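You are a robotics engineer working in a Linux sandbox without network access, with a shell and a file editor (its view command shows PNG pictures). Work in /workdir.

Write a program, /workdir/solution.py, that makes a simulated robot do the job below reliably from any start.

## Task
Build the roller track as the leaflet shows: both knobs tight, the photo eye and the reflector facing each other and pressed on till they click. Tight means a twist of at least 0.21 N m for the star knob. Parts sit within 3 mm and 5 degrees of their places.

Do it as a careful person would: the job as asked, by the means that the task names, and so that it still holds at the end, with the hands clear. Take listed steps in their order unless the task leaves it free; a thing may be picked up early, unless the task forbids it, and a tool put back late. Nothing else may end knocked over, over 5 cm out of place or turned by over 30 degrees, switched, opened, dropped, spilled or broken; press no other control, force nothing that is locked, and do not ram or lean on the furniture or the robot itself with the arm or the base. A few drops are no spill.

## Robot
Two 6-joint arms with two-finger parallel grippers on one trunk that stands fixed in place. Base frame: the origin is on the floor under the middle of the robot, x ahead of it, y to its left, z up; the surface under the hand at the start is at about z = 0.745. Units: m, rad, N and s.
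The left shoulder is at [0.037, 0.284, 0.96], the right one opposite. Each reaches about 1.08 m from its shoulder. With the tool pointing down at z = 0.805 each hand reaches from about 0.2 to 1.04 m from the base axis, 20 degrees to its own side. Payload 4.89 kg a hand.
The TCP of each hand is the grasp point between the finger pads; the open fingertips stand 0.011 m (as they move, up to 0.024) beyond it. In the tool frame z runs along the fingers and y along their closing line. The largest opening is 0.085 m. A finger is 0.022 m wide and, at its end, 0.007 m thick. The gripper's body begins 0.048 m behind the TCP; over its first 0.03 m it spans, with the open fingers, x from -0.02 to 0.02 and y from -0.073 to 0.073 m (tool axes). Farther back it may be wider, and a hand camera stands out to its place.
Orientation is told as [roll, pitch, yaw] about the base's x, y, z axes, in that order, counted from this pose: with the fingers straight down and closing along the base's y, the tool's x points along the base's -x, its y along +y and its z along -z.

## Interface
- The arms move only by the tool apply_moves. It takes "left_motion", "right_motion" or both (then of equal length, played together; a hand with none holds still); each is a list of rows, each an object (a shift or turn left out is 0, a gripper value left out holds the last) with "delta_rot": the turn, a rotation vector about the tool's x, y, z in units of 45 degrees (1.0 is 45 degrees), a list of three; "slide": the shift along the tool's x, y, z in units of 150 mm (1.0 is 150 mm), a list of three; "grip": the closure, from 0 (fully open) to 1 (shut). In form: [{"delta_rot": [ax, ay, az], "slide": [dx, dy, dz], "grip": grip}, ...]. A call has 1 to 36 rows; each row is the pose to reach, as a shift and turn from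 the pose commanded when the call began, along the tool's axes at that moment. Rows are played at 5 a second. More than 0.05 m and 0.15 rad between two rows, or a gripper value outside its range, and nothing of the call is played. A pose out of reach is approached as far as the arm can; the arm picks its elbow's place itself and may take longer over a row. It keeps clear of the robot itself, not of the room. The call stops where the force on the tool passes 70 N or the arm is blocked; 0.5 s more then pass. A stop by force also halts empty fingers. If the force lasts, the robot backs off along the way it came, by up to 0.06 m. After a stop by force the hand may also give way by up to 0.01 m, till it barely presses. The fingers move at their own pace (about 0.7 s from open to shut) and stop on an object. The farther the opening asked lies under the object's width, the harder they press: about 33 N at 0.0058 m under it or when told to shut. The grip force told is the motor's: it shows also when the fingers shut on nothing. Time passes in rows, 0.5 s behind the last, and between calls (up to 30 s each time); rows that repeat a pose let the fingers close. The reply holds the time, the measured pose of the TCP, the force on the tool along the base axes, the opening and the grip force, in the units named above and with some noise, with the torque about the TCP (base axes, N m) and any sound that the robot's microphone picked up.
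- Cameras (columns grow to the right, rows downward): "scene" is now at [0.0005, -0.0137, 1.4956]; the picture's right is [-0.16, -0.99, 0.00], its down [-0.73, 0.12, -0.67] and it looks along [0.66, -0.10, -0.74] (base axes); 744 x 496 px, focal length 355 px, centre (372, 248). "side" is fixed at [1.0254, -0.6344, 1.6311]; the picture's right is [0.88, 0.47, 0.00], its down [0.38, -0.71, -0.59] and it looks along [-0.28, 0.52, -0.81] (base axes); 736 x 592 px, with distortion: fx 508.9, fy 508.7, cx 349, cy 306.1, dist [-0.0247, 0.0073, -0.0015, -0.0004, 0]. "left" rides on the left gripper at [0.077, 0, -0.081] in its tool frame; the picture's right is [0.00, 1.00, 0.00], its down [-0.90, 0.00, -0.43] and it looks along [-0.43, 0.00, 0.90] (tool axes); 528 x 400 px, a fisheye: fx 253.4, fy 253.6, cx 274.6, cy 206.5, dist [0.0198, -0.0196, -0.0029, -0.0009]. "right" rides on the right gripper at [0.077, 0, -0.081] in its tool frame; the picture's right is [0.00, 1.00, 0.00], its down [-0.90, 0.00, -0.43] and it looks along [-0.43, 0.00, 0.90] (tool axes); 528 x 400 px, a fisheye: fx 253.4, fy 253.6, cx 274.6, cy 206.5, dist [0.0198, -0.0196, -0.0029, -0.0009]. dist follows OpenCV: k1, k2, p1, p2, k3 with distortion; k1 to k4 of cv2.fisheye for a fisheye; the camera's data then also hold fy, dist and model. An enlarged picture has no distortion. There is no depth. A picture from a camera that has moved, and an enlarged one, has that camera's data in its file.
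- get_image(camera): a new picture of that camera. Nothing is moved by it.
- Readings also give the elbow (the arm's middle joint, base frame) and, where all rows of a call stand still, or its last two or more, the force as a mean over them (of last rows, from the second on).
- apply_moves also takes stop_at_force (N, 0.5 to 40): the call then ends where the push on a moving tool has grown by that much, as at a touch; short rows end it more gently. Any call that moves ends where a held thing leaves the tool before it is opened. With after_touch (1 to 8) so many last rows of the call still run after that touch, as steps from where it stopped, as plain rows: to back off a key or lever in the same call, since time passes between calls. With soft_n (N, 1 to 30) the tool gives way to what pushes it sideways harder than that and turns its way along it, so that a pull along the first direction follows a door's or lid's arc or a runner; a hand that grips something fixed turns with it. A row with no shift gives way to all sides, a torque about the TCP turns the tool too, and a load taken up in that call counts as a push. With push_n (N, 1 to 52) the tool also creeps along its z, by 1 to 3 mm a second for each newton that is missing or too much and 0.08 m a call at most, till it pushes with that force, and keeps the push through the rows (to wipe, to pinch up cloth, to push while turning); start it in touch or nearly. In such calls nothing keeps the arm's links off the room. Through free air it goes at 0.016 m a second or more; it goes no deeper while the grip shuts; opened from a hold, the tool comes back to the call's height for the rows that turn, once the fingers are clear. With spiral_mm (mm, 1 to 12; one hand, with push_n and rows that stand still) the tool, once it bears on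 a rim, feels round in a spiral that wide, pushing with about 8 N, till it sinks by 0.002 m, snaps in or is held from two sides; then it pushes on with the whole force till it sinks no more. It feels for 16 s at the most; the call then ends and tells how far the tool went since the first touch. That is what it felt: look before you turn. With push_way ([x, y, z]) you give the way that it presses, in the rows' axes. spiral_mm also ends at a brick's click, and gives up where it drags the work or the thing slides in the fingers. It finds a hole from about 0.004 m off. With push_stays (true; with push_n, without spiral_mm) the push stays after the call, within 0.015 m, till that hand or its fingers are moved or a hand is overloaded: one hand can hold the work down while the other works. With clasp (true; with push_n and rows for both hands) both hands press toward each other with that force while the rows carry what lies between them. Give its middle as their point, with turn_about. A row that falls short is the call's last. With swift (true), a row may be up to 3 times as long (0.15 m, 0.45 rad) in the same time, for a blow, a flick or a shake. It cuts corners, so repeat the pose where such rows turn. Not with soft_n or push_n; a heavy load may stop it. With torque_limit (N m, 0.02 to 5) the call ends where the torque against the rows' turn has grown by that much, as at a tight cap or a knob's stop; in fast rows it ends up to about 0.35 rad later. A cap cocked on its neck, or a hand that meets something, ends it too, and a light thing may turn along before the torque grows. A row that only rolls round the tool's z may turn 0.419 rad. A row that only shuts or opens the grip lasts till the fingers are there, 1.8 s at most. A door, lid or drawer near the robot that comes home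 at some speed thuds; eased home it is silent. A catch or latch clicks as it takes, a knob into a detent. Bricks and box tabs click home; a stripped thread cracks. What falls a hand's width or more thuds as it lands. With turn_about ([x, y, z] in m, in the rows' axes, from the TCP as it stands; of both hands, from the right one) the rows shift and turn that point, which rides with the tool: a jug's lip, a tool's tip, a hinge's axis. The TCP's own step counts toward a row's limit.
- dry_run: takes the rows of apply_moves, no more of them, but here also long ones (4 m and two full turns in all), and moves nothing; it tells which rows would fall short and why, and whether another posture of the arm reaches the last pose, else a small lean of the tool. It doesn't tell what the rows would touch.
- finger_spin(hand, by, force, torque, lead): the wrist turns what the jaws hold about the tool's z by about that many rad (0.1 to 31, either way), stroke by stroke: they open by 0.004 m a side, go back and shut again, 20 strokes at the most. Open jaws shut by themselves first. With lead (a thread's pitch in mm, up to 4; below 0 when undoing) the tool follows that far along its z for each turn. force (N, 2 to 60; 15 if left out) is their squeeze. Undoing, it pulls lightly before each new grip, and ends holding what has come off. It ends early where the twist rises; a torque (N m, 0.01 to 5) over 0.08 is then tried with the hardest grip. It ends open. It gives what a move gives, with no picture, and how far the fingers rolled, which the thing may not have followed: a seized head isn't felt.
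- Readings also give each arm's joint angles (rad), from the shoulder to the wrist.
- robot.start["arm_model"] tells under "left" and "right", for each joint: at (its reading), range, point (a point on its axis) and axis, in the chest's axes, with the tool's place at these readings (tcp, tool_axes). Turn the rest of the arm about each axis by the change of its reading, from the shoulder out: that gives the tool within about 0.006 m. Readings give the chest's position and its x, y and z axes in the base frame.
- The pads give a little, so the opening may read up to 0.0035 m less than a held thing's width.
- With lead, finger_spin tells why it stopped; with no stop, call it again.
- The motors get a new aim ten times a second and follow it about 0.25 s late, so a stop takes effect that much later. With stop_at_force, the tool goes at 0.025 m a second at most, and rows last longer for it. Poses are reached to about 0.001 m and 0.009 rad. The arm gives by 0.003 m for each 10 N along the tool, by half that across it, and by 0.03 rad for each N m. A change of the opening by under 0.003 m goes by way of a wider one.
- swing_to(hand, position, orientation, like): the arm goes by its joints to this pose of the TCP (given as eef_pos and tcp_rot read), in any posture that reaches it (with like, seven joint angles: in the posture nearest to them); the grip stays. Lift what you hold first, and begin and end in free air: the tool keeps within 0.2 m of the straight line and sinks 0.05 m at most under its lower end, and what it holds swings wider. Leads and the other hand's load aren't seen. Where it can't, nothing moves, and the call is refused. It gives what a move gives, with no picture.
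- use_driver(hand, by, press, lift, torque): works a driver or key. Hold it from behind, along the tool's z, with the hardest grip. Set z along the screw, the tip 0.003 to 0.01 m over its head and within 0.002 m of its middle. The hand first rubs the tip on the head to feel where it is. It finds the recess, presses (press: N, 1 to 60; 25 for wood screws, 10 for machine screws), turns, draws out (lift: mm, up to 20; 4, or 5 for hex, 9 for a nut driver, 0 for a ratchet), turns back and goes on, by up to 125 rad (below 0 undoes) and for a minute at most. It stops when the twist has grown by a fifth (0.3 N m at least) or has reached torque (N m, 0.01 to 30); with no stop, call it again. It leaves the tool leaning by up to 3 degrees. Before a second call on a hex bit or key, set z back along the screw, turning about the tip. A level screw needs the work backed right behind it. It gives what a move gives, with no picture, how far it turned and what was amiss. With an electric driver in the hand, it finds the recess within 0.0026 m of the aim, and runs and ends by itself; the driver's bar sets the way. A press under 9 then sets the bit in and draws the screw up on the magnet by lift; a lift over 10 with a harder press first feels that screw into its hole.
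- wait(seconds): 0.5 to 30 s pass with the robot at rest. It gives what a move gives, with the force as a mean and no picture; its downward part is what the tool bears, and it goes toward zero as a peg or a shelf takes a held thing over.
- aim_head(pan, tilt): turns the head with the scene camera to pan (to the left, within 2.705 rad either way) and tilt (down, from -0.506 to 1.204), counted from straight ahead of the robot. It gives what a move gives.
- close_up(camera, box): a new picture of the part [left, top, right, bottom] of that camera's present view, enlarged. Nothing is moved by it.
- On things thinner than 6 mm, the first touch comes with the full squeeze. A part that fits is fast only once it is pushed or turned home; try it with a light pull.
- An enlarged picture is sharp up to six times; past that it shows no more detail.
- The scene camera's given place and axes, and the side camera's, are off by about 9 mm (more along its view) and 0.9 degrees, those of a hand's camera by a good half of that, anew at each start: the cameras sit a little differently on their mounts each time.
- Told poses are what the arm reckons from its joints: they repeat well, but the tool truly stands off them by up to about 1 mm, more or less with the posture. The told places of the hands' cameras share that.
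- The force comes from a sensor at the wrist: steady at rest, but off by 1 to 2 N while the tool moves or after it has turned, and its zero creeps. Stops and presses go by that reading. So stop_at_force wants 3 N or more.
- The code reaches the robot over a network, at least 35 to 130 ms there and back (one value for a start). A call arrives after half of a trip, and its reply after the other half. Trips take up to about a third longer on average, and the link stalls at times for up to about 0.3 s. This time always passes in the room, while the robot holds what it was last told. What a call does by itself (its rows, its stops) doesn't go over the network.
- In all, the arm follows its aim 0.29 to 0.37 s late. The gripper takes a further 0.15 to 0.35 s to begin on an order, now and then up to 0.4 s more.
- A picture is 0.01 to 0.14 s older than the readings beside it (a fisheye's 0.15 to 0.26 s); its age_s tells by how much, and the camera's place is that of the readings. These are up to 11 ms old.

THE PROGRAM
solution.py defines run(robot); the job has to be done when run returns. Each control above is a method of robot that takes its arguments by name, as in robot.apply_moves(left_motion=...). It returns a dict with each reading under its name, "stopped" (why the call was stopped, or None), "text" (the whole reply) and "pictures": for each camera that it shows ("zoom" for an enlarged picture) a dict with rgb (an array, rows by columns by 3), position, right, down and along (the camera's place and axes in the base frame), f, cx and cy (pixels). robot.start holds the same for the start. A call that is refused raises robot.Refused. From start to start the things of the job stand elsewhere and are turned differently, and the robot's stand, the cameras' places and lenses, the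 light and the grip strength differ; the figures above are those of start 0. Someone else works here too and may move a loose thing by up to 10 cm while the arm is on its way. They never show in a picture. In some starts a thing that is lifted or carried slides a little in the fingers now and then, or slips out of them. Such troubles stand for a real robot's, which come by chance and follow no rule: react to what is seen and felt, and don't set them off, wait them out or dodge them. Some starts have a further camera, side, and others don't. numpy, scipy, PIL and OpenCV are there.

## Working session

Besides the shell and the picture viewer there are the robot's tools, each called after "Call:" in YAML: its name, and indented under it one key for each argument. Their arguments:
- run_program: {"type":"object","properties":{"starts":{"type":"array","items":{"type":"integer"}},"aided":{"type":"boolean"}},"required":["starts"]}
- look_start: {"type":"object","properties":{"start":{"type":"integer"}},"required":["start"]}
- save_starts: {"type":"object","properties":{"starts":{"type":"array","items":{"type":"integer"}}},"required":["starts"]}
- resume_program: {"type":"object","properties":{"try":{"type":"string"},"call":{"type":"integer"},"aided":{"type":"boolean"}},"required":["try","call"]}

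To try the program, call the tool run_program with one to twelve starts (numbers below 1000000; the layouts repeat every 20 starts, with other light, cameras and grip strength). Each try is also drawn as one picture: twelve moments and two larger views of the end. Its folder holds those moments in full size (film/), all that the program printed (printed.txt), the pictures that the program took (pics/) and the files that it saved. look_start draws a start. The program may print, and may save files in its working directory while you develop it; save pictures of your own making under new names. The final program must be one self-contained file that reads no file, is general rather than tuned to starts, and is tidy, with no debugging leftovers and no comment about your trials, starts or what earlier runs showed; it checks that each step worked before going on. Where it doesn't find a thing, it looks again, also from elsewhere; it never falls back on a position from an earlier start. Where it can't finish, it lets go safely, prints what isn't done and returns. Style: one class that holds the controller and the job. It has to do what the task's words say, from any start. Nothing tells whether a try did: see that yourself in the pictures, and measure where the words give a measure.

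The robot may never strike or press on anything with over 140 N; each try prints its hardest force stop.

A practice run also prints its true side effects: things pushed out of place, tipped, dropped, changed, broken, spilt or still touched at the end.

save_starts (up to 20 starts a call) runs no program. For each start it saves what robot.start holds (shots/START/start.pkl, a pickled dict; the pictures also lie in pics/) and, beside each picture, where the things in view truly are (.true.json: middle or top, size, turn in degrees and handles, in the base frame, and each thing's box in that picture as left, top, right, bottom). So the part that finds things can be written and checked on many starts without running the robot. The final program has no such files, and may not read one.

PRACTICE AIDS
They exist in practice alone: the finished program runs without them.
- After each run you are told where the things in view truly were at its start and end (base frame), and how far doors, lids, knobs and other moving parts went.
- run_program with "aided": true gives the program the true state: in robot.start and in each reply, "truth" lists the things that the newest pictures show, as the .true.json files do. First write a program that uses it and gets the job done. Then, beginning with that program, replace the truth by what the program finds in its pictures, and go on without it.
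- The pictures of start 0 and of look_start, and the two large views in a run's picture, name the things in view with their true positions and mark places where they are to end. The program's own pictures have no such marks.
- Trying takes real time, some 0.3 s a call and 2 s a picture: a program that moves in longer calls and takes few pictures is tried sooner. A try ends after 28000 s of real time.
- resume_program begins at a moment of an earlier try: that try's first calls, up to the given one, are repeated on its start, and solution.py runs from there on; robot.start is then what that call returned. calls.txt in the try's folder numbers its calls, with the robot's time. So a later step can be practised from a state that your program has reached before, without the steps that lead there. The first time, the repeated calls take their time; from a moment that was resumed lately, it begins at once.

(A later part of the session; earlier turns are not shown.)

```bash
cd /workdir; cat src/40_vision.py
```

```text
    # ------------------------------------------------------------------ pictures

    def look(self, box):
        return self.make_view(self.hand, self.robot.close_up(camera=self.hand, box=box)["pictures"]["zoom"])

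    def make_view(self, hand, picture):
        axes = Rotation.from_matrix(np.array([picture["right"], picture["down"], picture["along"]]).T).as_matrix()
        tool = self.pose(self.reading[hand + "_eef_pos"])
        tool[:3, :3] = axes @ self.told_mount[:3, :3].T
        rgb = np.asarray(picture["rgb"], np.float32)
        return Record(hand=hand, tool=tool, f=picture["f"], centre=np.array([picture["cx"], picture["cy"]]) - 0.5,
                      size=np.array(rgb.shape[1::-1]), tone=cv2.GaussianBlur(rgb, (0, 0), 0.7), ridges={},
                      colours=self.colour_maps(hand, rgb), fingers=self.gripper(self.reading[hand + "_opening"]))

    def colour_maps(self, hand, rgb):
        """How well each pixel suits each colour, judged against the table's own tint and brightness."""
        def ramp(value, low, high):
            return np.clip((value - low) / (high - low), 0, 1).astype(np.float32)

        logs = np.log(cv2.GaussianBlur(rgb, (0, 0), 0.9) + 6)
        tint, level = logs[..., (0, 2)] - logs[..., 1:2], logs.mean(-1)
        sample = tint[::3, ::3][level[::3, ::3] > 4]
        if hand not in self.table_tint:
            # The table is the bluest of the large things in a camera's first picture.
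            self.table_tint[hand] = np.median(sample[np.argsort(sample @ (1, -1))[:len(sample) // 3]], axis=0)
        table = self.table_tint[hand]
        for reach in (0.1, 0.08, 0.06, 0.05):
            near = np.linalg.norm(sample - table, axis=1) < reach
            if near.sum() > 1500:
                table = sample[near].mean(0)
        self.table_tint[hand] = 0.7 * self.table_tint[hand] + 0.3 * table
        red, blue = np.moveaxis(tint - table - (0.19, -0.12), -1, 0)
        strength, hue = np.hypot(red, blue), np.degrees(np.arctan2(blue, red))

        def coloured(middle, width, least):
            off = np.abs((hue - middle + 180) % 360 - 180)
            return ramp(off, width + 5, width - 5) * ramp(strength, 0.75 * least, 1.25 * least)

        maps = {"blue": coloured(132, 22, 0.45), "green": coloured(210, 28, 0.4), "yellow": coloured(275, 16, 0.6),
                "orange": coloured(307, 16, 0.55), "red": coloured(355, 28, 0.4)}
        maps["table"] = coloured(150, 35, 0.125) * (1 - maps["blue"])
        weight = cv2.resize(maps["table"] * (level > 3.8), None, fx=0.125, fy=0.125, interpolation=cv2.INTER_AREA)
        small = cv2.resize(level * maps["table"] * (level > 3.8), weight.shape[::-1], interpolation=cv2.INTER_AREA)
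        usual = (small.sum() + 4.9) / (weight.sum() + 1)
        around = (cv2.GaussianBlur(small, (0, 0), 2.5) + 0.02 * usual) / (cv2.GaussianBlur(weight, (0, 0), 2.5) + 0.02)
        level -= cv2.resize(around.astype(np.float32), level.shape[::-1])
        maps["grey"] = ramp(strength, 0.17, 0.09)
        maps["light"] = maps["grey"] * ramp(level, -0.25, -0.05)
        maps["pale"] = np.maximum(maps["light"], coloured(355, 28, 0.12))
        maps["dark"] = maps["grey"] * ramp(level, -0.05, -0.25)
        maps["black"] = ramp(strength, 0.3, 0.2) * ramp(level, -0.5, -0.8)
        maps["track"] = np.max([maps[colour] for colour in ("dark", "blue", "green", "yellow")], axis=0)
        maps["table"] *= ramp(level, -1.3, -0.9)
        return {colour: share.astype(np.float16) for colour, share in maps.items()}

    def camera(self, view):
        return view.tool @ self.mount[view.hand]

    def project(self, view, points, camera=None):
        seen = self.carry(np.linalg.inv(self.camera(view) if camera is None else camera), points)
        return seen[..., :2] / np.maximum(seen[..., 2:], 0.01) * view.f + view.centre

    def in_sight(self, view, points, blockers=()):
        """Which points are in the picture and hidden by neither the hand nor the blockers (solids, pose)."""
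        pixels = self.project(view, points)
        free = np.all((pixels > 4) & (pixels < view.size - 5), axis=1)
        for solids, pose in [(view.fingers, view.tool), *blockers]:
            back = np.linalg.inv(pose)
            eye, ends = (back @ self.camera(view))[:3, 3], self.carry(back, points)
            for solid in solids:
                outside = solid.planes[:, :3] @ eye + solid.planes[:, 3] + 0.05 * MM
                if outside.max() > 0:
                    rate = (ends - eye) @ solid.planes[:, :3].T + 1e-12
                    enter = np.where(rate < 0, -outside / rate, 0).max(1)
                    free &= enter > np.where(rate > 0, -outside / rate, 1).min(1).clip(max=1)
        return free

    def features(self, views, shape, pose, blockers):
        """For each view that shows enough of a model: the edge points and the upward skin points in sight."""
        blockers, sights = [(shape.solids, pose), *blockers], []
        bend = np.einsum("nj,nj->n", shape.edges[:, 2], shape.edges[:, 3])
        for view in views:
            eye = (np.linalg.inv(pose) @ self.camera(view))[:3, 3]
            facing = np.einsum("nkj,nj->nk", shape.edges[:, 2:], eye - shape.edges[:, 0]) > 0
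            edges = shape.edges[np.where((bend > 0.8) & (bend < 0.999), facing[:, 0] != facing[:, 1], facing.any(1))]
            edges = edges[self.in_sight(view, self.carry(pose, edges[:, 0]), blockers)]
            rays = eye - shape.skin[:, 0]
            shown = np.einsum("nj,nj->n", shape.skin[:, 1], rays) > 0.35 * np.linalg.norm(rays, axis=1)
            shown &= shape.skin[:, 1] @ pose[2, :3] > np.where(shape.colours == "light", 0.3, -0.3)
            shown &= self.in_sight(view, self.carry(pose, shape.skin[:, 0]), blockers)
            sights.append(Record(view=view, points=edges[:, 0], along=edges[:, 1], skin=shape.skin[shown, 0],
                                 colours=shape.colours[shown]))
        return [seen for seen in sights if len(seen.points) >= 12]

    def edge_normals(self, seen, pose):
        pixels = self.project(seen.view, self.carry(pose, seen.points))
        along = self.project(seen.view, self.carry(pose, seen.points + seen.along * 1e-4)) - pixels
        return pixels, along[:, ::-1] * (-1, 1) / (np.linalg.norm(along, axis=1, keepdims=True) + 1e-12)

    def ridge_maps(self, view, blur):
        """For eight directions, how clearly an edge across it runs through each pixel, or within so many of it."""
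        if blur and blur not in view.ridges:
            disc = cv2.getStructuringElement(cv2.MORPH_ELLIPSE, (2 * blur + 1,) * 2)
            view.ridges[blur] = np.array([cv2.GaussianBlur(cv2.dilate(ridge, disc), (0, 0), blur / 2 + 0.25)
                                          for ridge in self.ridge_maps(view, 0)])
        elif blur not in view.ridges:
            roots = np.sqrt(view.tone + 10)
            dx, dy = cv2.Sobel(roots, -1, 1, 0, scale=1 / 8), cv2.Sobel(roots, -1, 0, 1, scale=1 / 8)
            slopes = np.array([np.linalg.norm(dx * np.cos(angle) + dy * np.sin(angle), axis=2)
                               for angle in np.arange(8) * np.pi / 8])
            clear = np.maximum(slopes - np.roll(slopes, 4, axis=0) - 0.03, 0)
            view.ridges[0] = (255 * clear / (clear + 0.25)).astype(np.uint8)
        return view.ridges[blur]

    def match_edges(self, seen, pose, reach):
        """Where the picture shows an edge within reach (pixels) of each model edge point."""
        pixels, normals = self.edge_normals(seen, pose)
        steps = np.arange(-reach - 1, reach + 1.1, 0.5)
        grid = (pixels[:, None] + steps[:, None] * normals[:, None]).astype(np.float32)
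        profile = cv2.remap(seen.view.tone, grid[..., 0], grid[..., 1], cv2.INTER_CUBIC, borderMode=cv2.BORDER_REPLICATE)
        slope, steps = np.linalg.norm(profile[:, 2:] - profile[:, :-2], axis=2), steps[2:-2]
        left, middle, right = slope[:, :-2], slope[:, 1:-1], slope[:, 2:]
        merit = np.where((middle >= left) & (middle > right), middle * np.exp(-(steps / reach) ** 2), 0)
        best = np.arange(len(pixels)), merit.argmax(1)
        finer = 0.25 * (left[best] - right[best]) / np.minimum(left[best] - 2 * middle[best] + right[best], -1e-6)
        weight = np.where(merit[best] > 0, np.clip((middle[best] - 3) / 12, 0, 1), 0)
        return pixels + (steps[best[1]] + finer.clip(-0.25, 0.25))[:, None] * normals, normals, weight

    def rate(self, sights, pose, trials, blur):
        """How well each trial pose near a pose suits the pictures: its edges and its colours, both from 0 to 1."""
        def cells(view, points):
            pixels = np.rint(self.project(view, self.carry(trials, points))).astype(int)
            return pixels[..., 1].clip(0, view.size[1] - 1), pixels[..., 0].clip(0, view.size[0] - 1)

        edges, shares = [], []
        stride = 1 + len(trials) * sum(len(seen.points) for seen in sights) // 400000
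        for seen in sights:
            view, normals = seen.view, self.edge_normals(seen, pose)[1][::stride]
            direction = np.rint(np.arctan2(normals[:, 1], normals[:, 0]) * 8 / np.pi).astype(int) % 8
            edges.append(self.ridge_maps(view, int(blur))[(direction, *cells(view, seen.points[::stride]))])
            shares += [view.colours[colour][cells(view, seen.skin[seen.colours == colour])] for colour in set(seen.colours)]
        return np.hstack(edges).mean(1) / 255, np.hstack(shares).mean(1, float) if shares else np.zeros(len(trials))

    def fit(self, views, shape, guess, spread, blockers=(), axes=None):
        """The model's pose in some views, within a spread (three shifts in mm, three turns in degrees, along the
        base's or the given axes) of a guess, with how well its edges and colours suit; None if out of sight."""
        spread = np.r_[np.multiply(spread[:3], MM), np.radians(spread[3:])]
        frame = self.pose(self.carry(guess, shape.middle)[0])
        frame[:3, :3] = np.eye(3) if axes is None else axes[:3, :3]
        rest = np.linalg.inv(frame) @ guess

        def moved(step):
            return frame @ self.pose(step[..., :3] * spread[:3], step[..., 3:] * spread[3:]) @ rest

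        def pixels_near(sights, step, size):
            nearby = moved(step + size * np.eye(7, 6, -1))
            return np.hstack([self.project(seen.view, self.carry(nearby, seen.points)) for seen in sights])

        def refine(step):
            sights = self.features(views, shape, moved(step), blockers)
            if not sights:
                return None
            for reach in (3, 2, 2, 1.5):
                matches = [self.match_edges(seen, moved(step), reach) for seen in sights]
                found, normals, weight = map(np.concatenate, zip(*matches))
                for _ in range(3):
                    off = ((pixels_near(sights, step, 1e-3) - found) * normals).sum(-1)
                    slope = (off[1:] - off[0]) / 1e-3
                    trust = slope * weight / (1 + (off[0] * 2.4 / reach) ** 2) ** 2 * min(2, 400 / len(weight))
                    firmness = trust @ slope.T + 4 * np.eye(6)
                    step = step - np.linalg.solve(firmness, trust @ off[0] + 4 * step)
            pose = moved(step)
            (edge,), (colour,) = self.rate(sights, pose, pose[None], 0)
            merit = np.mean(weight / (1 + (off[0] / 0.7) ** 2)) + 0.5 * edge + 0.2 * colour - 0.01 * step @ step
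            return Record(pose=pose, edge=edge, colour=colour, merit=merit, sights=sights, count=len(weight),
                          step=step, firmness=firmness)

        random, steps, width = np.random.default_rng(0), np.zeros((1, 6)), np.ones(6)
        for _ in range(6):
            sights = self.features(views, shape, moved(steps[0]), blockers)
            if not sights:
                return None
            nearby = pixels_near(sights, steps[0], 1)
            sweep = np.linalg.norm(nearby[1:] - nearby[0], axis=-1).mean(1)
            trials = steps[random.integers(len(steps), size=1500)] + random.uniform(-1, 1, (1500, 6)) * width
            steps, blur = np.vstack([steps, trials]).clip(-1.2, 1.2), (sweep * width).max() / 7
            edge, colour = self.rate(sights, moved(steps[0]), moved(steps), blur)
            steps = steps[np.argsort(-(edge + 0.5 * colour - 0.01 * (steps ** 2).sum(1)))[:30]]
            width = np.minimum(width, 3.2 * blur / (sweep + 1e-9))
            if blur < 1:
                break
        distinct = [steps[0]]
        for step in steps[1:]:
            if min(np.abs((step - other) * sweep).max() for other in distinct) > 2.5:
                distinct.append(step)
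        best = self.best_of(map(refine, distinct[:3] + [np.zeros(6)]))
        if best is None:
            return None
        sizes, ways = np.linalg.eigh(best.firmness / np.outer(sweep + 1, sweep + 1))
        weakest = ways[:, np.argmax(np.abs(ways).T @ sweep / sizes ** 0.5)] / (sweep + 1)
        return self.best_of([best] + [refine(best.step + shift * weakest) for shift in (-7, 7)])

    @staticmethod
    def best_of(fits, colour_weight=0):
        return max(filter(None, fits), key=lambda fit: fit.merit + colour_weight * fit.colour, default=None)
```

```bash
cd /workdir; cat src/50_find.py
```

```text
    # ------------------------------------------------------------------ finding things

    def chart(self, views, colour, height, blockers=(), alike=None):
        """A colour's share in each cell of the map at some heights (mm) over the table, and in how many views.
        What the blockers cover does not count; with alike, only where their uppermost solid has such a colour."""
        covers = sorted(((self.carry(pose, solid.corners), not alike or solid.colour in alike)
                         for solids, pose in blockers for solid in solids), key=lambda cover: cover[0][:, 2].max())
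        total = np.zeros((np.size(height), *self.grid.shape[:2], 2), np.float32)
        for view in views:
            hidden = np.zeros(view.size[::-1], np.float32)
            for corners, hides in covers + [(self.carry(view.tool, solid.corners), True) for solid in view.fingers[3:]]:
                outline = self.project(view, corners).clip(-5000, 5000)
                cv2.fillConvexPoly(hidden, cv2.convexHull(outline.astype(np.int32)), int(hides))
            free = 1 - cv2.dilate(hidden, np.ones((7, 7)))
            lens = np.array([[view.f, 0, view.centre[0]], [0, view.f, view.centre[1]], [0, 0, 1]])
            for layer, z in zip(total, np.atleast_1d(height)):
                cells = np.array([[CELL, 0, MAP_X[0]], [0, CELL, MAP_Y[0]], [0, 0, TABLE + z * MM], [0, 0, 1]])
                layer += cv2.warpPerspective(np.dstack([view.colours[colour] * free, free]),
                                             lens @ np.linalg.inv(self.camera(view))[:3] @ cells, layer.shape[1::-1],
                                             flags=cv2.INTER_LINEAR | cv2.WARP_INVERSE_MAP)
        for layer in total:
            layer[..., 0] /= layer[..., 1] + 0.01
        return total[..., 0].squeeze(), total[..., 1].squeeze()

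    @staticmethod
    def blobs(mask, least):
        """The connected regions of a mask, without what is narrower than so many cells; the largest first."""
        mask = cv2.morphologyEx(mask.astype(np.uint8), cv2.MORPH_OPEN, np.ones((least, least)))
        count, labels = cv2.connectedComponents(mask, connectivity=4)
        return [labels == label + 1 for label in np.argsort(-np.bincount(labels.ravel(), minlength=count)[1:])[:40]]

    def map_table(self, views):
        """Finds the table's top, the wall behind it and the leaflets that lean before the wall."""
        share = self.chart(views, "table", 0)[0]
        sure = self.blobs(share > 0.6, 5)
        if not sure:
            raise RuntimeError("the table is not in sight")
        bare = self.blobs(share > 0.12, 4)[0]
        outline = cv2.boxPoints(cv2.minAreaRect(cv2.findNonZero(sure[0].astype(np.uint8))))
        top = cv2.fillConvexPoly(np.zeros(bare.shape, np.uint8), outline.astype(np.int32), 1)
        self.table = cv2.erode(top, np.ones((9, 9))) > 0
        wall = self.grid[self.table][:, 0].max() / MM
        solids = [self.block((wall, wall + 100), 1500, (0, 1000))]
        for blob in self.blobs(self.table & ~bare, 35):
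            x, y = self.grid[blob].T / MM
            if x.max() > wall - 60:
                sides = y[x < x.min() + 40].min(), y[x < x.min() + 40].max()
                solids.append(self.solid([(x.min() + back, side, z) for back, z in LEAFLET for side in sides]))
                self.table &= cv2.dilate(blob.astype(np.uint8), np.ones((5, 5))) == 0
        self.room = [([solid], self.pose((0, 0, TABLE))) for solid in solids]

    def map_clutter(self, views):
        """Makes an obstacle of each small thing on the table that is not a part of the job."""
        self.clutter = []
        share, seen = self.chart(views, "table", 0, self.obstacles()[len(self.room):])
        for blob in self.blobs(cv2.dilate((self.table & (seen > 0.5) & (share < 0.3)).astype(np.uint8), np.ones((3, 3))), 7):
            rim = cv2.convexHull((self.grid[blob] / MM).astype(np.float32))[:, 0]
            if np.ptp(rim, axis=0).max() < 130:
                solid = self.solid([(x, y, z) for x, y in rim for z in (0, 35)], "any")
                self.clutter.append(([solid], self.pose((0, 0, TABLE))))

    def on_table(self, points):
        cells = np.rint((points[..., :2] - self.grid[0, 0]) / CELL).astype(int).clip(0, np.array(self.table.shape[::-1]) - 1)
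        return self.table[cells[..., 1], cells[..., 0]]

    def spots(self, views, kind, count, blockers):
        """The poses on the table where a thing's colour best fills its outline and ends there."""
        colour, length, width, height = LOOKS[kind]
        share = self.chart(views, colour, height, blockers)[0]
        half = int(np.hypot(length, width) / 2 * MM / CELL) + 6
        y, x = np.mgrid[-half:half + 1, -half:half + 1] * CELL / MM
        best, yaws = np.full(share.shape, -1.0), np.zeros(share.shape)
        for yaw in np.arange(0, np.pi, min(0.2, 8 / max(length, width))):
            out = np.maximum(np.abs(x * np.cos(yaw) + y * np.sin(yaw)) - length / 2,
                             np.abs(y * np.cos(yaw) - x * np.sin(yaw)) - width / 2)
            core, rim = np.clip(0.5 - out / 2, 0, 1), np.clip(3.5 - np.abs(out - 6), 0, 1)
            score = cv2.filter2D(share, -1, core / core.sum() - 0.8 * rim / rim.sum())
            best, yaws = np.maximum(score, best), np.where(score > best, yaw, yaws)
        best[~self.table], found = -1, []
        while len(found) < count and best.max() > 0.3:
            peak = np.unravel_index(best.argmax(), best.shape)
            pose = self.pose((*self.grid[peak], TABLE + height * MM * (kind == "roller")), (0, 0, yaws[peak]))
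            found.append(pose)
            best[np.all(np.abs((self.grid - self.grid[peak]) @ pose[:2, :2]) < (0.8 * length * MM, width * MM), axis=-1)] = -1
        return found

    def identify(self, views, kind, guess, reach, blockers):
        """The best fit of a thing near a guess, whichever way it faces, in the view that shows it best."""
        shape = self.track() if kind == "bed" else self.shapes[kind]
        points = self.carry(guess, shape.edges[::5, 0])
        view = max(views, key=lambda view: self.in_sight(view, points, blockers).mean()
                   - np.linalg.norm(self.camera(view)[:3, 3] - guess[:3, 3]))
        rise, tilt = (3, 6) if kind == "roller" else (0.15, 0.2)
        ways = {"bed": 2, "eye": 4, "reflector": 4}.get(kind, 1)
        spread = reach, reach, rise, 0.2, tilt, 0.01 if kind == "knob" else 3 + 400 / max(LOOKS[kind][1:3])
        return self.best_of([self.fit([view], shape, guess @ self.at(yaw=2 * np.pi * k / ways), spread, blockers, guess)
                             for k in range(ways)], colour_weight=1)

    def find(self, views, kind, count, before, blockers=()):
        """Up to so many standing things of a kind, the surest first; tries also where they were before."""
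        fixture, things = kind in ("bed", "cradle"), []
        for guess in self.spots(views, kind, count + (7 if kind == "reflector" else 3), blockers) + before:
            fit = self.identify(views, kind, guess, 14 if kind == "bed" else 8, blockers)
            if fit and fit.edge > (0.3 if fixture else 0.45) and fit.colour > 0.5:
                evidence = fit.merit if fixture else self.evidence(kind, self.fit(
                    views, self.shapes[kind], fit.pose, (2, 2, 1, 0.2, 1, 2), blockers, fit.pose))
                if fixture or evidence > 4:
                    things.append(Record(kind=kind, pose=fit.pose, evidence=evidence, stray=False, sure=True))
        found = []
        for thing in sorted(things, key=lambda thing: -thing.evidence):
            if all(self.apart(thing.pose, other.pose)[0] > 0.012 for other in found):
                found.append(thing)
        return found[:count]

    def bodies(self, views, kind, least):
        """The points of each body of a part's colour that so many views show and no known thing accounts for."""
        colour, heights = LOOKS[kind][0], np.arange(4, 130 if kind in BARS else 100, 6)
        share, seen = self.chart(views, colour, heights, self.obstacles()[len(self.room):],
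                                 (colour, "any", *ALIKE.get(colour, ())))
        filled = (share > 0.6) & (seen > least - 0.5) & self.table
        filled = ndimage.binary_opening(filled, np.ones((1, 4, 4)))
        linked = ndimage.binary_dilation(filled, np.ones((1, 3, 3)), 3) if kind in BARS else filled
        labels, (layer, row, column) = ndimage.label(linked, output=np.uint16)[0][filled], np.nonzero(filled)
        points = np.c_[self.grid[row, column], TABLE + heights[layer] * MM]
        return [points[labels == label] for label, _ in Counter(labels.tolist()).most_common(12)]

    def go_near(self, goal):
        """Takes the open hand to a pose, or as near to it as it reaches and the room allows."""
        for _ in range(200):
            if not self.reaches(self.hand, goal) or self.clearance(self.carry(goal, self.hand_points(0.085)), self.room) < 0.02:
                goal[:2, 3] += 0.02 * ((0.45, 0.2 * SIDE[self.hand]) - goal[:2, 3])
        try:
            self.travel(goal, opening=0.085)
        except RuntimeError:
            if self.reading["stopped"]:
                raise

    def look_from(self, goal):
        self.go_near(goal)
        return self.look(FAR_BOX)

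    def look_around(self, point, radius):
        """Slanting views of what lies round a point from four sides, from high enough to clear all on the table."""
        def stations(hand):
            ahead = self.posture(hand, self.down(*point, 0))[1]
            back = self.pose(-self.carry(self.told_mount, np.array([0, 0, LOOK_DISTANCE]))[0])
            return [self.down(*point, ahead + yaw) @ back for yaw in np.array([-3, -1, 1, 3]) * np.pi / 4]

        self.use(max(SIDE, key=lambda hand: sum(self.reaches(hand, goal) for goal in stations(hand))
                     + 0.5 * (hand == self.hand) + 0.1 * SIDE[hand] * point[1]))
        lens, views = self.robot.start["pictures"][self.hand], []
        half = lens["f"] * radius / LOOK_DISTANCE
        for goal in stations(self.hand):
            self.go_near(goal)
            ray = self.carry(np.linalg.inv(self.tool(self.hand) @ self.mount[self.hand]), point)[0]
            middle = (lens["cx"], lens["cy"]) + lens["f"] * np.arctan(ray[:2] / ray[2])
            middle = middle.clip(half, np.array(lens["rgb"].shape[1::-1]) - half)
            views.append(self.look(np.r_[middle - half, middle + half].round().astype(int).tolist()))
        return views

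    def evidence(self, kind, fit):
        """How much speaks for a fit of a part; less if it would float, or lie inside the table or another thing."""
        if not fit:
            return 0
        points = self.carry(fit.pose, self.shapes[kind].edges[::3, :1])
        gaps = np.minimum(self.clearance(points, self.obstacles()), points[:, 0, 2] - TABLE)
        share = 0.3 if np.mean(gaps < -3 * MM) > 0.1 else 0.6 if gaps.min() > 6 * MM else 1
        return share * np.sqrt(fit.count) * (fit.merit - 0.5)

    def lay(self, body, kind):
        """A level frame along a body of points, and its slope; of a bar only the points near its axis count."""
        for _ in range(5 if kind in BARS else 1):
            middle = np.percentile(body, (2, 98), axis=0).mean(0)
            along, across = np.linalg.svd((body - body.mean(0))[:, :2], full_matrices=False)[2]
            off = np.abs((body - np.median(body, axis=0))[:, :2] @ across)
            body = body[off <= max(np.percentile(off, 85), 0.012)]
        slope = np.polyfit(body[:, :2] @ along, body[:, 2], 1)[0] * (LOOKS[kind][1] > 60)
        return self.pose(middle, (0, 0, np.arctan2(*along[::-1]))), np.arctan(slope)

    def recognise(self, views, kind, point, expected=None):
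        """The best fit of a part near a point, however it lies; tries also its place, and where it is expected."""
        def attempt(guess, spread, axes):
            fits.append(self.fit(views, shape, guess, spread, self.obstacles(), axes))

        shape, guided, fits = self.shapes[kind], SEATS[kind][2], []
        place = self.bed @ self.next_step(kind).place @ self.at(z=guided / 2)
        attempt(place, (3, 3, guided / 2 + 1, 2, 3, 3), place)
        if expected is not None:
            attempt(expected, (12, 12, 3, 3, 3, 10), None)
        near = [body for body in self.bodies(views, kind, 2) if np.hypot(*(body - point).T[:2]).min() < 0.08]
        spread = (22, 8, 12, 40, 6, 4) if kind in BARS else (12, 12, 12, 25, 25, 20 if LOOKS[kind][1] > 60 else 45)
        for (flat, slope), turn in product([self.lay(body, kind) for body in near[:2]], self.attitudes(kind, True)):
            frame, lying = flat @ self.pose(turn=(0, -slope, 0)), turn @ self.pose(-shape.middle)
            attempt(frame @ lying, spread, frame)
            for floor in (0, BED_TOP)[:1 + (kind in BARS)]:
                attempt(self.raised(flat @ lying, floor * MM - self.lowest(kind, flat @ lying)),
                        (spread[0], 12, 2, 2, 1, 4 + spread[5]), flat)
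        changes = self.attitudes(kind) if kind not in BARS else (
            [self.at(shift) for shift in (-84, -42, 42, 84)] + [self.pose(turn=(k * np.pi / 4, 0, 0)) for k in range(1, 8)])
        best, last = max(fits, key=lambda fit: self.evidence(kind, fit)), 0
        while self.evidence(kind, best) > last + 1.5:
            last, middle = self.evidence(kind, best), best.pose @ self.pose(shape.middle)
            for change in changes:
                attempt(middle @ change @ self.pose(-shape.middle),
                        (22, 6, 6, 20, 3, 3) if kind in BARS else (5, 5, 5, 15, 15, 15), middle)
            best = max(fits, key=lambda fit: self.evidence(kind, fit))
        return best if self.evidence(kind, best) > 6 and best.edge > 0.4 and best.colour > 0.3 else None

    def examine(self, kind, spot=None, pose=None):
        """Looks closely for a part near a spot or a pose, and again if it lies off the middle of the pictures.
        A part that does not stand on the table is a stray."""
        middle = self.pose(self.shapes[kind].middle)
        for _ in range(2):
            point = np.append(spot if pose is None else (pose @ middle)[:2, 3], TABLE + 0.03)
            fit = self.recognise(self.look_around(point, 0.19 if kind in BARS else 0.1), kind, point, pose)
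            if not fit:
                return
            upside_down = kind == "rail" and fit.pose[2, 2] < 0
            pose = fit.pose @ middle @ self.pose(turn=(np.pi * upside_down, 0, 0)) @ np.linalg.inv(middle)
            if np.hypot(*((pose @ middle)[:2, 3] - point[:2])) < 0.05:
                rest = 9 if kind == "roller" else 3
                stray = self.askew(kind, pose[2, :3]) > 0.13 or self.lowest(kind, pose) > rest * MM
                pose = pose if stray else self.level(pose) if kind == "roller" else self.resting(pose)
                self.loose.append(Record(kind=kind, pose=pose, stray=stray, sure=True))
                return

    def search(self, views, kind, count):
        """Looks for missing parts wherever their colour shows, first near where the last part was handled."""
        spots, count = [body.mean(0)[:2] for body in self.bodies(views, kind, 1)], count + len(self.loose)
        if self.trail is not None:
            spots.sort(key=lambda spot: np.linalg.norm(spot - self.trail))
            spots.insert(sum(np.linalg.norm(spot - self.trail) < 0.15 for spot in spots[:2]), self.trail)
        for spot in spots[:count - len(self.loose) + 4]:
            if len(self.loose) < count:
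                self.examine(kind, spot)

    def find_parts(self, views):
        """Finds the parts that are still to be built in; those that are doubtful or missing get a closer look."""
        built = [(self.track().solids, self.bed)]
        wanted = Counter(["cradle"] + [step.kind for step in self.steps if not step.done])
        known, self.loose, self.clutter, doubtful = self.loose, [], self.foreign, []
        for kind, count in wanted.items():
            before = [thing.pose for thing in known if thing.kind == kind and thing.sure and not thing.stray]
            for thing in self.find(views, kind, count, before, built):
                untouched = self.trail is None and (thing.evidence > 15 or kind == "roller")
                unmoved = any(np.hypot(*(thing.pose - old)[:2, 3]) < 0.008 for old in before)
                (self.loose if untouched or unmoved or kind == "cradle" else doubtful).append(thing)
        for thing in doubtful:
            self.examine(thing.kind, pose=thing.pose)
        for kind, count in (wanted - Counter(["cradle"] + [thing.kind for thing in self.loose])).items():
            self.search(views, kind, count)
        self.map_clutter(views)
        self.foreign = self.clutter if len(self.loose) == sum(wanted.values()) else []

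    def audit(self, views):
        """Takes back each step whose colourful part no longer shows in its place; tells whether there was none."""
        blockers, gone = [(self.track().solids, self.bed)], []
        for step in self.steps:
            if step.done and step.kind in ("roller", "stop", "rail", "eye"):
                pose = self.bed @ step.place
                sights = self.features(views, self.shapes[step.kind], pose, blockers)
                if sum(len(seen.skin) for seen in sights) > 15 and self.rate(sights, pose, pose[None], 0)[1] < 0.15:
                    step.done, gone = False, gone + [step]
        return not gone

    def survey(self):
        """Looks over the table with both hands, each time from a little elsewhere, and finds what is on it."""
        views, (dx, dy, yaw) = [], SURVEY_SHIFTS[self.surveys % len(SURVEY_SHIFTS)]
        self.surveys += 1
        for hand in sorted(SIDE, key=lambda hand: hand != self.hand):
            self.use(hand)
            views += [self.look_from(self.down(x + dx, (y + dy) * SIDE[hand], 1.1, yaw * SIDE[hand]))
                      for x, y in SURVEY]
        self.map_table(views)
        before = [] if self.bed is None else [self.resting(self.bed)]
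        beds = self.find(views, "bed", 1, before)
        if not beds:
            raise RuntimeError("the bed is not in sight")
        self.bed = beds[0].pose @ self.at(yaw=np.pi * any(beds[0].pose[:3, 0] @ old[:3, 0] < 0 for old in before))
        for hand in sorted(SIDE, key=lambda hand: hand != self.hand):
            if self.mount[hand] is self.told_mount:
                self.use(hand)
                self.calibrate()
        self.map_table(views)
        self.audit(views)
        self.find_parts(views)

    def follow_arrow(self, views):
        """Turns the bed's frame round if the flow arrow's white head shows at its other end."""
        def brightness(pose):
            points = self.carry(pose, np.array(list(product((54, 56, 58), (-5, -3, 3, 5), [BED_TOP]))) * MM)
            pixels = [self.project(view, points)[self.in_sight(view, points)].round().astype(int) for view in views]
            return np.vstack([view.tone[y, x] for view, (x, y) in zip(views, map(np.transpose, pixels))]).mean()

        self.bed = max(self.bed, self.bed @ self.at(yaw=np.pi), key=brightness)

    def calibrate(self):
        """Finds how the working hand's camera sits on its mount, from views of the bed."""
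        hand, shape = self.hand, self.track()
        views = [self.look_from(self.down(*self.bed[:2, 3] + (0.03 * np.cos(yaw), shift + 0.03 * np.sin(yaw)), z, yaw))
                 for shift, z, yaw in ((0.1, 1.02, 0), (-0.1, 1.02, 0), (0, 0.95, 1.5), (0, 0.95, -1.5))]
        for spread in ((14, 14, 8, 1.5, 1.5, 3), (3, 3, 3, 0.7, 0.7, 1)):
            fits = [self.fit([view], shape, self.bed, spread) for view in views]
            fits = [fit for fit in fits if fit and fit.edge > 0.3]
            if len(fits) < 3:
                self.mount[hand] = self.told_mount
                raise RuntimeError("the bed is not where it was seen")

            def unpack(values):
                return (self.told_mount @ self.pose(values[:3] * 0.004, values[3:6] * 0.008),
                        self.bed @ self.at(values[6] * 30, values[7] * 30, 0, values[8] * 0.1))

            def misfit(values):
                mount, bed = unpack(values)
                parts = [values]
                for fit in fits:
                    view, points = fit.sights[0].view, fit.sights[0].points[::fit.count // 12]
                    parts.append((self.project(view, self.carry(bed, points), view.tool @ mount)
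                                  - self.project(view, self.carry(fit.pose, points))).ravel())
                return np.concatenate(parts)

            self.bed = self.resting(self.bed)
            self.mount[hand], self.bed = unpack(least_squares(misfit, np.zeros(9), loss="soft_l1").x)
            self.follow_arrow(views)
```

```bash
cd /workdir; cat src/60_job.py
```

```text
    # ------------------------------------------------------------------ planning

    def make_steps(self):
        """What the leaflet shows, in its order: each part's kind and its place on the bed."""
        sides, quarter = (-POST_Y, POST_Y), np.pi / 2
        parts = ([("frame", self.at(0, y, BED_TOP)) for y in sides]
                 + [("roller", self.at(x, 0, BED_TOP + 28, quarter)) for x in NOTCHES[:5]]
                 + [("stop", self.at(NOTCHES[5], 0, BED_TOP, quarter))]
                 + [("rail", self.at(0, y, FRAME_TOP)) for y in sides]
                 + [("knob", self.at(POST_X, y, RAIL_TOP)) for y in sides]
                 + [("eye", self.at(-POST_X, -POST_Y, RAIL_TOP, quarter)),
                    ("reflector", self.at(-POST_X, POST_Y, RAIL_TOP, -quarter))])
        return [Record(kind=kind, place=place, done=False) for kind, place in parts]

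    def next_step(self, kind=None):
        return next((step for step in self.steps if not step.done and kind in (None, step.kind)), None)

    def grasp(self, width, shift=0, height=0, lean=0):
        """A tool pose from above, with the fingertips at a height and shifted toward the camera's side (mm)."""
        tips = self.at(-shift, 0, height) @ self.pose(turn=(0, lean, 0))
        return tips @ self.at(z=self.fingertip(width * MM) / MM) @ DOWN

    def grasps(self, kind, way, leans):
        """The tool's poses in a standing part's frame for one way of gripping it, and what each costs."""
        (turn, width, middle), (ways, heights, shifts) = way, GRIPS[kind]
        options = list(product((0, 180), enumerate(heights), shifts, leans))
        poses = [self.at(middle, yaw=np.radians(turn + flip)) @ self.grasp(width, shift, height + 11 * abs(np.sin(lean)), lean)
                 for flip, (_, height), shift, lean in options]
        costs = [0.2 * rank + 0.012 * abs(shift - shifts[0]) + abs(lean) + 0.1 * (width - ways[0][1])
                 for _, (rank, _), shift, lean in options]
        return np.array(poses), np.array(costs)

    def hindrance(self, hand, tools, opening, obstacles, floor=TABLE + 1.5 * MM):
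        """What it costs to bring a hand down to each pose: more if crowded or failed before, infinite out of reach."""
        points = self.carry(tools, self.hand_points(opening))
        fine = np.array([self.reaches(hand, tool) and self.reaches(hand, self.raised(tool, 0.09)) for tool in tools])
        fine &= points[..., 2].min(1) > floor
        costs, gaps = np.full(len(tools), np.inf), self.clearance(points[fine], obstacles)
        costs[fine] = np.select([gaps > 0, gaps > -0.02], [np.exp(-np.abs(gaps) / 0.003), 1 - gaps / 0.001], np.inf)
        for failed, tool in self.failures:
            costs += 0.6 * (failed == hand) * np.exp(-np.abs((tools - tool)[:, :3] / (0.3, 0.3, 0.3, 0.01)).max(axis=(1, 2)))
        return costs

    def plan(self, kind, things):
        """The best choice of part, hand, grasp and turn at its place; it leads onward unless the part must move first."""
        place, plans = self.next_step(kind).place, []
        for leans in LEANS:
            for way, hand in product(GRIPS[kind][0], SIDE):
                (grasps, costs), width = self.grasps(kind, way, leans), way[1] * MM
                turns, placing = [None], [np.full(len(grasps), RELAY_COST)]
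                for turn in self.turns(kind) if kind != "knob" or leans == LEANS[0] else ():
                    tools = self.bed @ place @ turn @ grasps
                    facing = tools[:, :3, 0] @ self.bed[:3, 0] * (kind in BARS)
                    hindrance = self.hindrance(hand, tools, width + 4 * MM, self.obstacles(things))
                    placing.append(np.where(hindrance < 1, hindrance / 2, 2 * hindrance) - facing / 4)
                    turns.append(turn)
                for thing, (spare, extra) in product(things, SPARES):
                    tools, opening = self.level(thing.pose) @ grasps, width + spare * MM
                    total = self.hindrance(hand, tools, opening, self.obstacles([thing])) + placing + costs + extra
                    turn, grasp = np.unravel_index(total.argmin(), total.shape)
                    plans.append(Record(thing=thing, hand=hand, grasp=grasps[grasp], width=width, opening=opening,
                                        up=np.array([0, 0, 1]), turn=turns[turn], onward=turn > 0,
                                        cost=total.min() + 0.1 * (hand != self.hand)))
            best = min(plans, key=lambda plan: plan.cost, default=None)
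            if best and best.cost < 0.8:
                break
        return best if best and np.isfinite(best.cost) else None

    def plan_rescue(self, thing):
        """The best way to grip a stray, and which of its sides is up when it is set down; onward if that rights it."""
        shape, lie, plans = self.shapes[thing.kind], self.lie(thing.pose[2, :3]), []
        for quarter, hand, (spare, extra) in product(range(4), SIDE, SPARES):
            box = self.pose(shape.middle) @ lie @ self.at(yaw=quarter * np.pi / 2)
            length, width, height = np.ptp(self.carry(np.linalg.inv(box), shape.corners), axis=0) / MM
            if width > 60:
                continue
            shifts = (0, -12, 12, -24, 24, -40, 40)[:1 + 2 * int(min(length / 45, 3))]
            ways = [(shift, lean, self.grasp(0, lean=lean)[2, :3]) for shift in shifts for lean in (0, -0.44, 0.44)]
            if length > 60:
                ways.append((shifts[-1], 0, np.array([0, SIDE[hand], 0])))
            else:
                ways += [(0, lean, self.grasp(0, lean=after)[2, :3]) for lean, after in (TIPPING, TIPPING[::-1])]
            options = [Record(thing=thing, hand=hand, width=width * MM, opening=(width + spare) * MM, shift=shift,
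                              grasp=box @ self.grasp(width, shift, tips, lean), up=up, handed=bool(up[1]),
                              cost=extra + 0.012 * abs(shift) + 0.04 * (tips + 8))
                       for shift, lean, up in ways for tips in (-8, -4, 0, 4) + (12,) * int(height > 40)]
            tools = thing.pose @ np.array([option.grasp for option in options])
            costs = self.hindrance(hand, tools, (width + spare) * MM, self.obstacles([thing]))
            for option, tool, cost in zip(options, tools, costs):
                option.up = (option.grasp[:3, :3] @ option.up).round()
                gain = self.askew(thing.kind, lie[:3, 2]) - self.askew(thing.kind, option.up)
                option.onward = gain > 1
                option.cost += cost + 0.3 * np.arccos(-tool[2, 2].clip(-1, 1)) - gain + 0.1 * (hand != self.hand)
                plans += [option] if np.isfinite(cost) and (option.onward or option.up @ lie[:3, 2] > 0.5) else []
        return min(plans, key=lambda plan: plan.cost, default=None)

    def free_spot(self):
        """A pose on the table to set the held part down in: clear of everything, and good to fetch it from."""
        kind, grasp, shape = self.held.kind, np.linalg.inv(self.held.pose), self.shapes[self.held.kind]
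        lie, stray = self.lie(self.held.up).T, self.askew(kind, self.held.up) > 1
        height = TABLE - self.carry(lie, shape.corners)[:, 2].min()
        spots = np.array([self.pose((x, y, height), (0, 0, yaw)) for x, y, yaw in product(
            np.arange(0.3, 0.85, 0.03), np.arange(-0.48, 0.49, 0.03), np.arange(8) * np.pi / 4)]) @ lie
        points = self.carry(spots, shape.edges[::12, 0])
        room = self.clearance(points, self.obstacles(), 0.05) * self.on_table(points).all(1)
        ranks = np.hypot(spots[:, 0, 3] - 0.5, spots[:, 1, 3]) - 20 * room
        spots = spots[np.argsort(ranks)[:np.clip(np.count_nonzero(room > 0.012), 1, 1500)]]
        spots = spots[self.hindrance(self.hand, spots @ grasp, self.held.width + 0.01, self.obstacles(), TABLE - 0.01) < 0.1]
        if not len(spots):
            raise RuntimeError("there is no free spot")
        for spot in spots[:60:5]:
            thing = Record(kind=kind, pose=spot)
            plan = self.plan_rescue(thing) if stray else self.plan(kind, [thing])
            if plan and plan.onward:
                return spot
        return spots[0]

    # ------------------------------------------------------------------ handling a part

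    def approach(self, kind):
        """Goes over the best part of a kind and looks closely at it; returns the plan for it."""
        for _ in range(3):
            plan = self.plan(kind, [thing for thing in self.loose if thing.kind == kind])
            if not plan:
                raise RuntimeError(f"no {kind} is found within reach")
            thing, expected = plan.thing, plan.thing.pose
            self.use(plan.hand)
            self.attempt, self.trail = (plan.hand, self.level(expected) @ plan.grasp), expected[:2, 3]
            self.travel(self.attempt[1] @ self.at(z=-140 if kind in BARS else -80), plan.opening)
            fit = self.identify([self.look(FAR_BOX if kind in BARS else CLOSE_BOX)], kind, expected, 9, self.obstacles([thing]))
            thing.sure = False
            if not fit or fit.edge < 0.45 or fit.colour < 0.3:
                raise RuntimeError(f"the {kind} is not where it was seen")
            thing.pose, thing.sure = fit.pose, True
            distance, angle = self.apart(expected, fit.pose)
            if distance < 4 * MM and angle < 0.1:
                break
        return plan

    def take(self, plan, tool, near=False):
        """Comes down to a tool pose round a part, and shuts the fingers on it."""
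        thing, self.attempt = plan.thing, (plan.hand, tool)
        self.use(plan.hand)
        if not near:
            self.travel(self.raised(tool, 0.08), plan.opening)
        self.move(self.raised(tool, 0.035))
        thing.sure = False
        if not self.feel(tool, 8, 4 * MM):
            raise RuntimeError("the fingers met something")
        self.grip(0)
        width = self.reading[self.hand + "_opening"]
        if abs(width - plan.width) > (6 if thing.stray else 3) * MM:
            raise RuntimeError(f"the {thing.kind} is not between the fingers")
        pose = np.linalg.inv(self.tool(self.hand)) @ thing.pose
        pose[1, 3] = np.linalg.inv(plan.grasp)[1, 3]
        self.loose = [other for other in self.loose if other is not thing]
        self.holds[self.hand] = Record(kind=thing.kind, width=width, pose=pose, up=thing.pose[2, :3])

    def lift(self, height):
        """Draws the held part up by so many mm; lets go of it if it is caught."""
        goal = self.raised(self.aim[self.hand], height * MM)
        if not any(self.feel(goal, 10, 4 * MM) for _ in range(2)) and self.reading["stopped"]:
            self.release()
            raise RuntimeError("it is caught")

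    def release(self):
        """Opens the fingers a little and draws the hand back."""
        self.holds[self.hand] = None
        self.grip(min(0.085, self.reading[self.hand + "_opening"] + 8 * MM))
        way = self.line(self.aim[self.hand], self.aim[self.hand] @ self.at(z=-70))
        self.play(way + way[-1:] * 2)

    def set_down(self):
        kind, spot = self.held.kind, self.free_spot()
        goal = spot @ np.linalg.inv(self.held.pose)
        self.travel(self.raised(goal, 0.045))
        if self.feel(self.raised(goal, 0.012), 8, 3 * MM):
            self.feel(self.raised(goal, -6 * MM), 4, 1.5 * MM)
        self.release()
        return Record(kind=kind, pose=spot, stray=False, sure=False)

    def hand_over(self, shift):
        """Rolls the held part a quarter turn about its length, and takes it from above with the other hand."""
        giver, side, shape = self.hand, SIDE[self.hand], self.shapes[self.held.kind]
        meeting = self.down(*MEETING, -side * (np.pi / 2 + MEETING_YAW))
        self.travel(meeting)
        self.move(meeting @ self.pose(turn=(-side * np.pi / 2, 0, 0)))
        thing = Record(kind=self.held.kind, pose=self.tool(giver) @ self.held.pose, stray=True)
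        width = np.ptp(self.carry(self.held.pose, shape.corners)[:, 2])
        tool = (self.pose(self.carry(thing.pose, shape.middle)[0], (0, 0, side * (np.pi / 2 - MEETING_YAW)))
                @ self.grasp(width / MM, shift, -3))
        taker = self.hand = next(hand for hand in SIDE if hand != giver)
        self.take(Record(thing=thing, hand=taker, grasp=np.linalg.inv(thing.pose) @ tool, width=width,
                         opening=min(0.085, width + 0.036)), tool)
        self.hand = giver
        self.release()
        self.move(self.aim[giver] @ self.at(z=-80))
        self.use(taker)

    def rescue(self, thing):
        """Takes a stray to a free spot on the table, a quarter turn nearer to standing if that can be done."""
        plan = self.plan_rescue(thing)
        if not plan:
            raise RuntimeError(f"the {thing.kind} cannot be gripped where it lies")
        self.take(plan, thing.pose @ plan.grasp)
        self.lift(np.clip(90 - self.lowest(thing.kind, thing.pose) / MM, 20, 75))
        if plan.handed:
            self.hand_over(plan.shift)
        self.held.up = plan.up
        self.examine(thing.kind, pose=self.set_down().pose)

    # ------------------------------------------------------------------ fitting a part

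    def look_at_held(self, view):
        """Finds how the held part sits in the fingers: as it was gripped, unless the picture shows that it slid."""
        kind, shape, guess = self.held.kind, self.shapes[self.held.kind], view.tool @ self.held.pose
        fit = self.fit([view], shape, guess, (2 if LOOKS[kind][1] > 60 else 0.7, 1.5, 10, 1, 10, 1), (), view.tool)
        kept = self.fit([view], shape, guess, (1.5, 1, 0.02, 0.02, 0.02, 0.8 if kind in BARS else 0.3), (), view.tool)
        if fit and kept and kind != "roller":
            slide = np.abs(self.carry(fit.pose - kept.pose, shape.corners)[:, 2]).max()
            fit = fit if slide > 3 * MM and fit.merit > kept.merit + 0.15 else kept
        if not fit or fit.edge < 0.4:
            raise RuntimeError(f"the {kind} sits askew in the fingers")
        self.held.pose = np.linalg.inv(view.tool) @ fit.pose
        return fit.pose

    def look_at_bed(self, view, blockers):
        fit = self.fit([view], self.track(), self.resting(self.bed), (4, 4, 1, 0.2, 0.2, 1.5), blockers)
        if not fit or fit.edge < 0.3:
            raise RuntimeError("the bed is not where it was seen")
        self.bed = fit.pose

    def insert(self, place):
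        """Lines the held part up with its place and lowers it; returns the mm that it stays above."""
        kind = self.held.kind
        vantage, entry, _ = SEATS[kind]
        over = self.at(y=-place[1, 3] / MM if kind in BARS else 0, z=vantage) @ place
        self.attempt = self.hand, self.bed @ place @ np.linalg.inv(self.held.pose)
        self.travel(self.bed @ over @ np.linalg.inv(self.held.pose))
        view = self.look(LONG_BOX if kind in BARS else NEAR_BOX)
        self.look_at_bed(view, [(self.shapes[kind].solids, self.look_at_held(view))])
        goal = self.bed @ place @ np.linalg.inv(self.held.pose)
        self.move(self.raised(goal, (entry + 8) * MM))
        self.feel(self.raised(goal, (entry + 2) * MM), 6, 2 * MM)
        return self.lower(self.bed @ place)

    def lower(self, seat):
        """Lowers the held part gently to a pose, feeling for its way where it catches; returns the mm left."""
        bar, guided = self.held.kind in BARS, SEATS[self.held.kind][2]
        grasp, aim, caught = np.linalg.inv(self.held.pose), seat, np.inf
        while True:
            self.feel(self.raised(aim @ grasp, -3 * MM), 4 if bar else 5, (2 if bar else 1.5) * MM)
            left = (self.tool(self.hand) - aim @ grasp)[2, 3] / MM
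            if left < caught - 3:
                seat, caught, tries = aim, left, 0
            if left < 3 or (left < guided and tries >= 3 * bar) or tries == len(NUDGES):
                return left
            x, y, yaw = NUDGES[tries]
            aim, tries = seat @ self.at(x, y, 0, yaw), tries + 1
            self.play([self.raised(aim @ grasp, (left + 1) * MM)] * 2)

    def centre(self):
        """Sets the held knob down anew, a little further the way the stud pushes it, till it is pushed no more."""
        for _ in range(3):
            push = np.multiply(self.reading[self.hand + "_force"], (1, 1, 0))
            if np.linalg.norm(push) < 1.8:
                return
            aim = self.pose(1.2 * MM * push / np.linalg.norm(push)) @ self.aim[self.hand]
            self.play([self.raised(aim, 3 * MM)] * 3)
            self.feel(self.raised(aim, -5 * MM), 5, 1.5 * MM)

    def tighten(self, left):
        """Runs the knob down its stud till the twist rises; tells whether it had come all the way by then."""
        self.centre()
        self.holds[self.hand] = None
        for _ in range(5):
            self.reading = self.robot.finger_spin(hand=self.hand, by=25, force=15, torque=KNOB_TWIST, lead=KNOB_PITCH)
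            self.aim[self.hand] = self.tool(self.hand)
            left -= self.reading["fingers rolled"] / (2 * np.pi) * KNOB_PITCH
            if self.reading["stopped"]:
                return "twist" in self.reading["stopped"] and left < 3.5
        return False

    def press_on(self, left):
        """Presses the held part down its post till it clicks, or till it is plain that it has clicked before."""
        seat = self.tool(self.hand)[2, 3] - left * MM
        goal = self.raised(self.aim[self.hand], -(left + 8) * MM)
        for force in (8, 12, 16, 20):
            home = not self.feel(goal, force, MM) and self.tool(self.hand)[2, 3] < seat + 1.5 * MM
            if self.sounds[-1:] in (["snap"], ["click"]):
                home = True
                break
        self.play([self.raised(self.aim[self.hand], -1.5 * MM)] * 2)
        return home

    def sits(self, step, pose, height):
        """The pose of a step's place if a part stands right over it, by less than a height (mm); else None."""
        length, tall = LOOKS[step.kind][1] * (step.kind != "knob"), LOOKS[step.kind][3] * (step.kind != "roller")
        marks = np.array([(-length / 2, 0, 0), (length / 2, 0, 0), (0, 0, tall)]) * MM
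        for turn in self.turns(step.kind):
            seat = self.bed @ step.place @ turn
            x, y, z = (self.carry(pose, marks) - self.carry(seat, marks)).T / MM
            if np.hypot(x, y).max() < 4.5 and -6 < z.min() and z.max() < height:
                return seat
        return None

    def check(self, step, left):
        """Makes sure from above that a part, let go so many mm over its place, sits there, and the others in theirs."""
        view, shape = self.look(FAR_BOX), self.shapes[step.kind]
        self.look_at_bed(view, [(shape.solids, self.bed @ step.place)])
        goal = self.bed @ step.place
        fit = self.fit([view], shape, goal, (4, 4, 5 if step.kind in BARS and left > 3 else 0.3, 1, 2, 3), self.obstacles(), goal)
        if not fit or fit.edge < 0.45 or self.sits(step, fit.pose, 6) is None:
            raise RuntimeError(f"the {step.kind} does not sit in its place")
        step.done = True
        if not self.audit([view]):
            raise RuntimeError("a part has left its place")

    # ------------------------------------------------------------------ the job

    def fasten(self, step, left):
        """Finishes a part that the track guides, lets go of it and checks it."""
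        fast = {"knob": self.tighten, "eye": self.press_on, "reflector": self.press_on}.get(step.kind, lambda left: True)(left)
        self.release()
        if not fast or self.sounds[-1:] == ["pop"]:
            raise RuntimeError(f"the {step.kind} does not get fast")
        self.check(step, left)

    def resume(self, step, thing, seat):
        """Grips a part again that stands over its place already, and takes it home from there."""
        if step.kind in BARS + ("roller", "stop") and self.sits(step, thing.pose, 2.5) is not None:
            self.loose, step.done = [other for other in self.loose if other is not thing], True
            return
        plan = self.plan(step.kind, [thing])
        if not plan:
            raise RuntimeError(f"the {step.kind} is out of reach")
        self.take(plan, self.level(thing.pose) @ plan.grasp)
        seat = self.level(thing.pose) if step.kind == "knob" else seat
        seat[:3, 3] = *thing.pose[:2, 3], (self.bed @ step.place)[2, 3]
        self.play([self.raised(seat @ np.linalg.inv(self.held.pose), thing.pose[2, 3] - seat[2, 3])] * 2)
        self.fasten(step, self.lower(seat))

    def build(self, step):
        """Takes one part to its place, or to a spot from where a hand can do that."""
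        plan, (vantage, _, guided) = self.approach(step.kind), SEATS[step.kind]
        self.take(plan, self.level(plan.thing.pose) @ plan.grasp, near=True)
        self.lift(30)
        if not plan.onward:
            self.loose.append(self.set_down())
            return
        for _ in range(2):
            left = self.insert(step.place @ plan.turn)
            if left < guided:
                return self.fasten(step, left)
            self.lift(vantage - left)
        raise RuntimeError(f"the {step.kind} does not go into its place")

    def advance(self, step):
        """Does the next thing toward a step; strays come first."""
        strays, self.sounds = [thing for thing in self.loose if thing.stray], []
        for thing in strays:
            seat = self.sits(step, thing.pose, SEATS[step.kind][2] + 1)
            if thing.kind == step.kind and seat is not None:
                return self.resume(step, thing, seat)
        return self.rescue(strays[0]) if strays else self.build(step)

    def recover(self):
        """Frees the hands after a trouble."""
        if self.hand and not self.held:
            self.release()
        for hand in SIDE:
            if self.holds[hand]:
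                self.use(hand)
                self.set_down()

    def run(self):
        troubles, stale = 0, True
        for _ in range(120):
            step = self.next_step()
            if not step or troubles > 7:
                break
            try:
                if stale:
                    self.recover()
                    for hand in SIDE if not self.surveys else ():
                        self.use(hand)
                    self.survey()
                stale = False
                self.advance(step)
                troubles *= not step.done
            except (*TROUBLES, self.robot.Refused) as trouble:
                print(f"{step.kind}: {trouble}")
                troubles, stale = troubles + 1, True
                self.failures += [self.attempt] if self.attempt else []
            self.attempt = None
        undone = [step.kind for step in self.steps if not step.done]
        try:
            if undone:
                print("Not done:", ", ".join(undone))
                self.recover()
            self.park()
        except (*TROUBLES, self.robot.Refused) as trouble:
            print(f"The hands are not put away: {trouble}")


def run(robot):
    RollerTrack(robot).run()
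```

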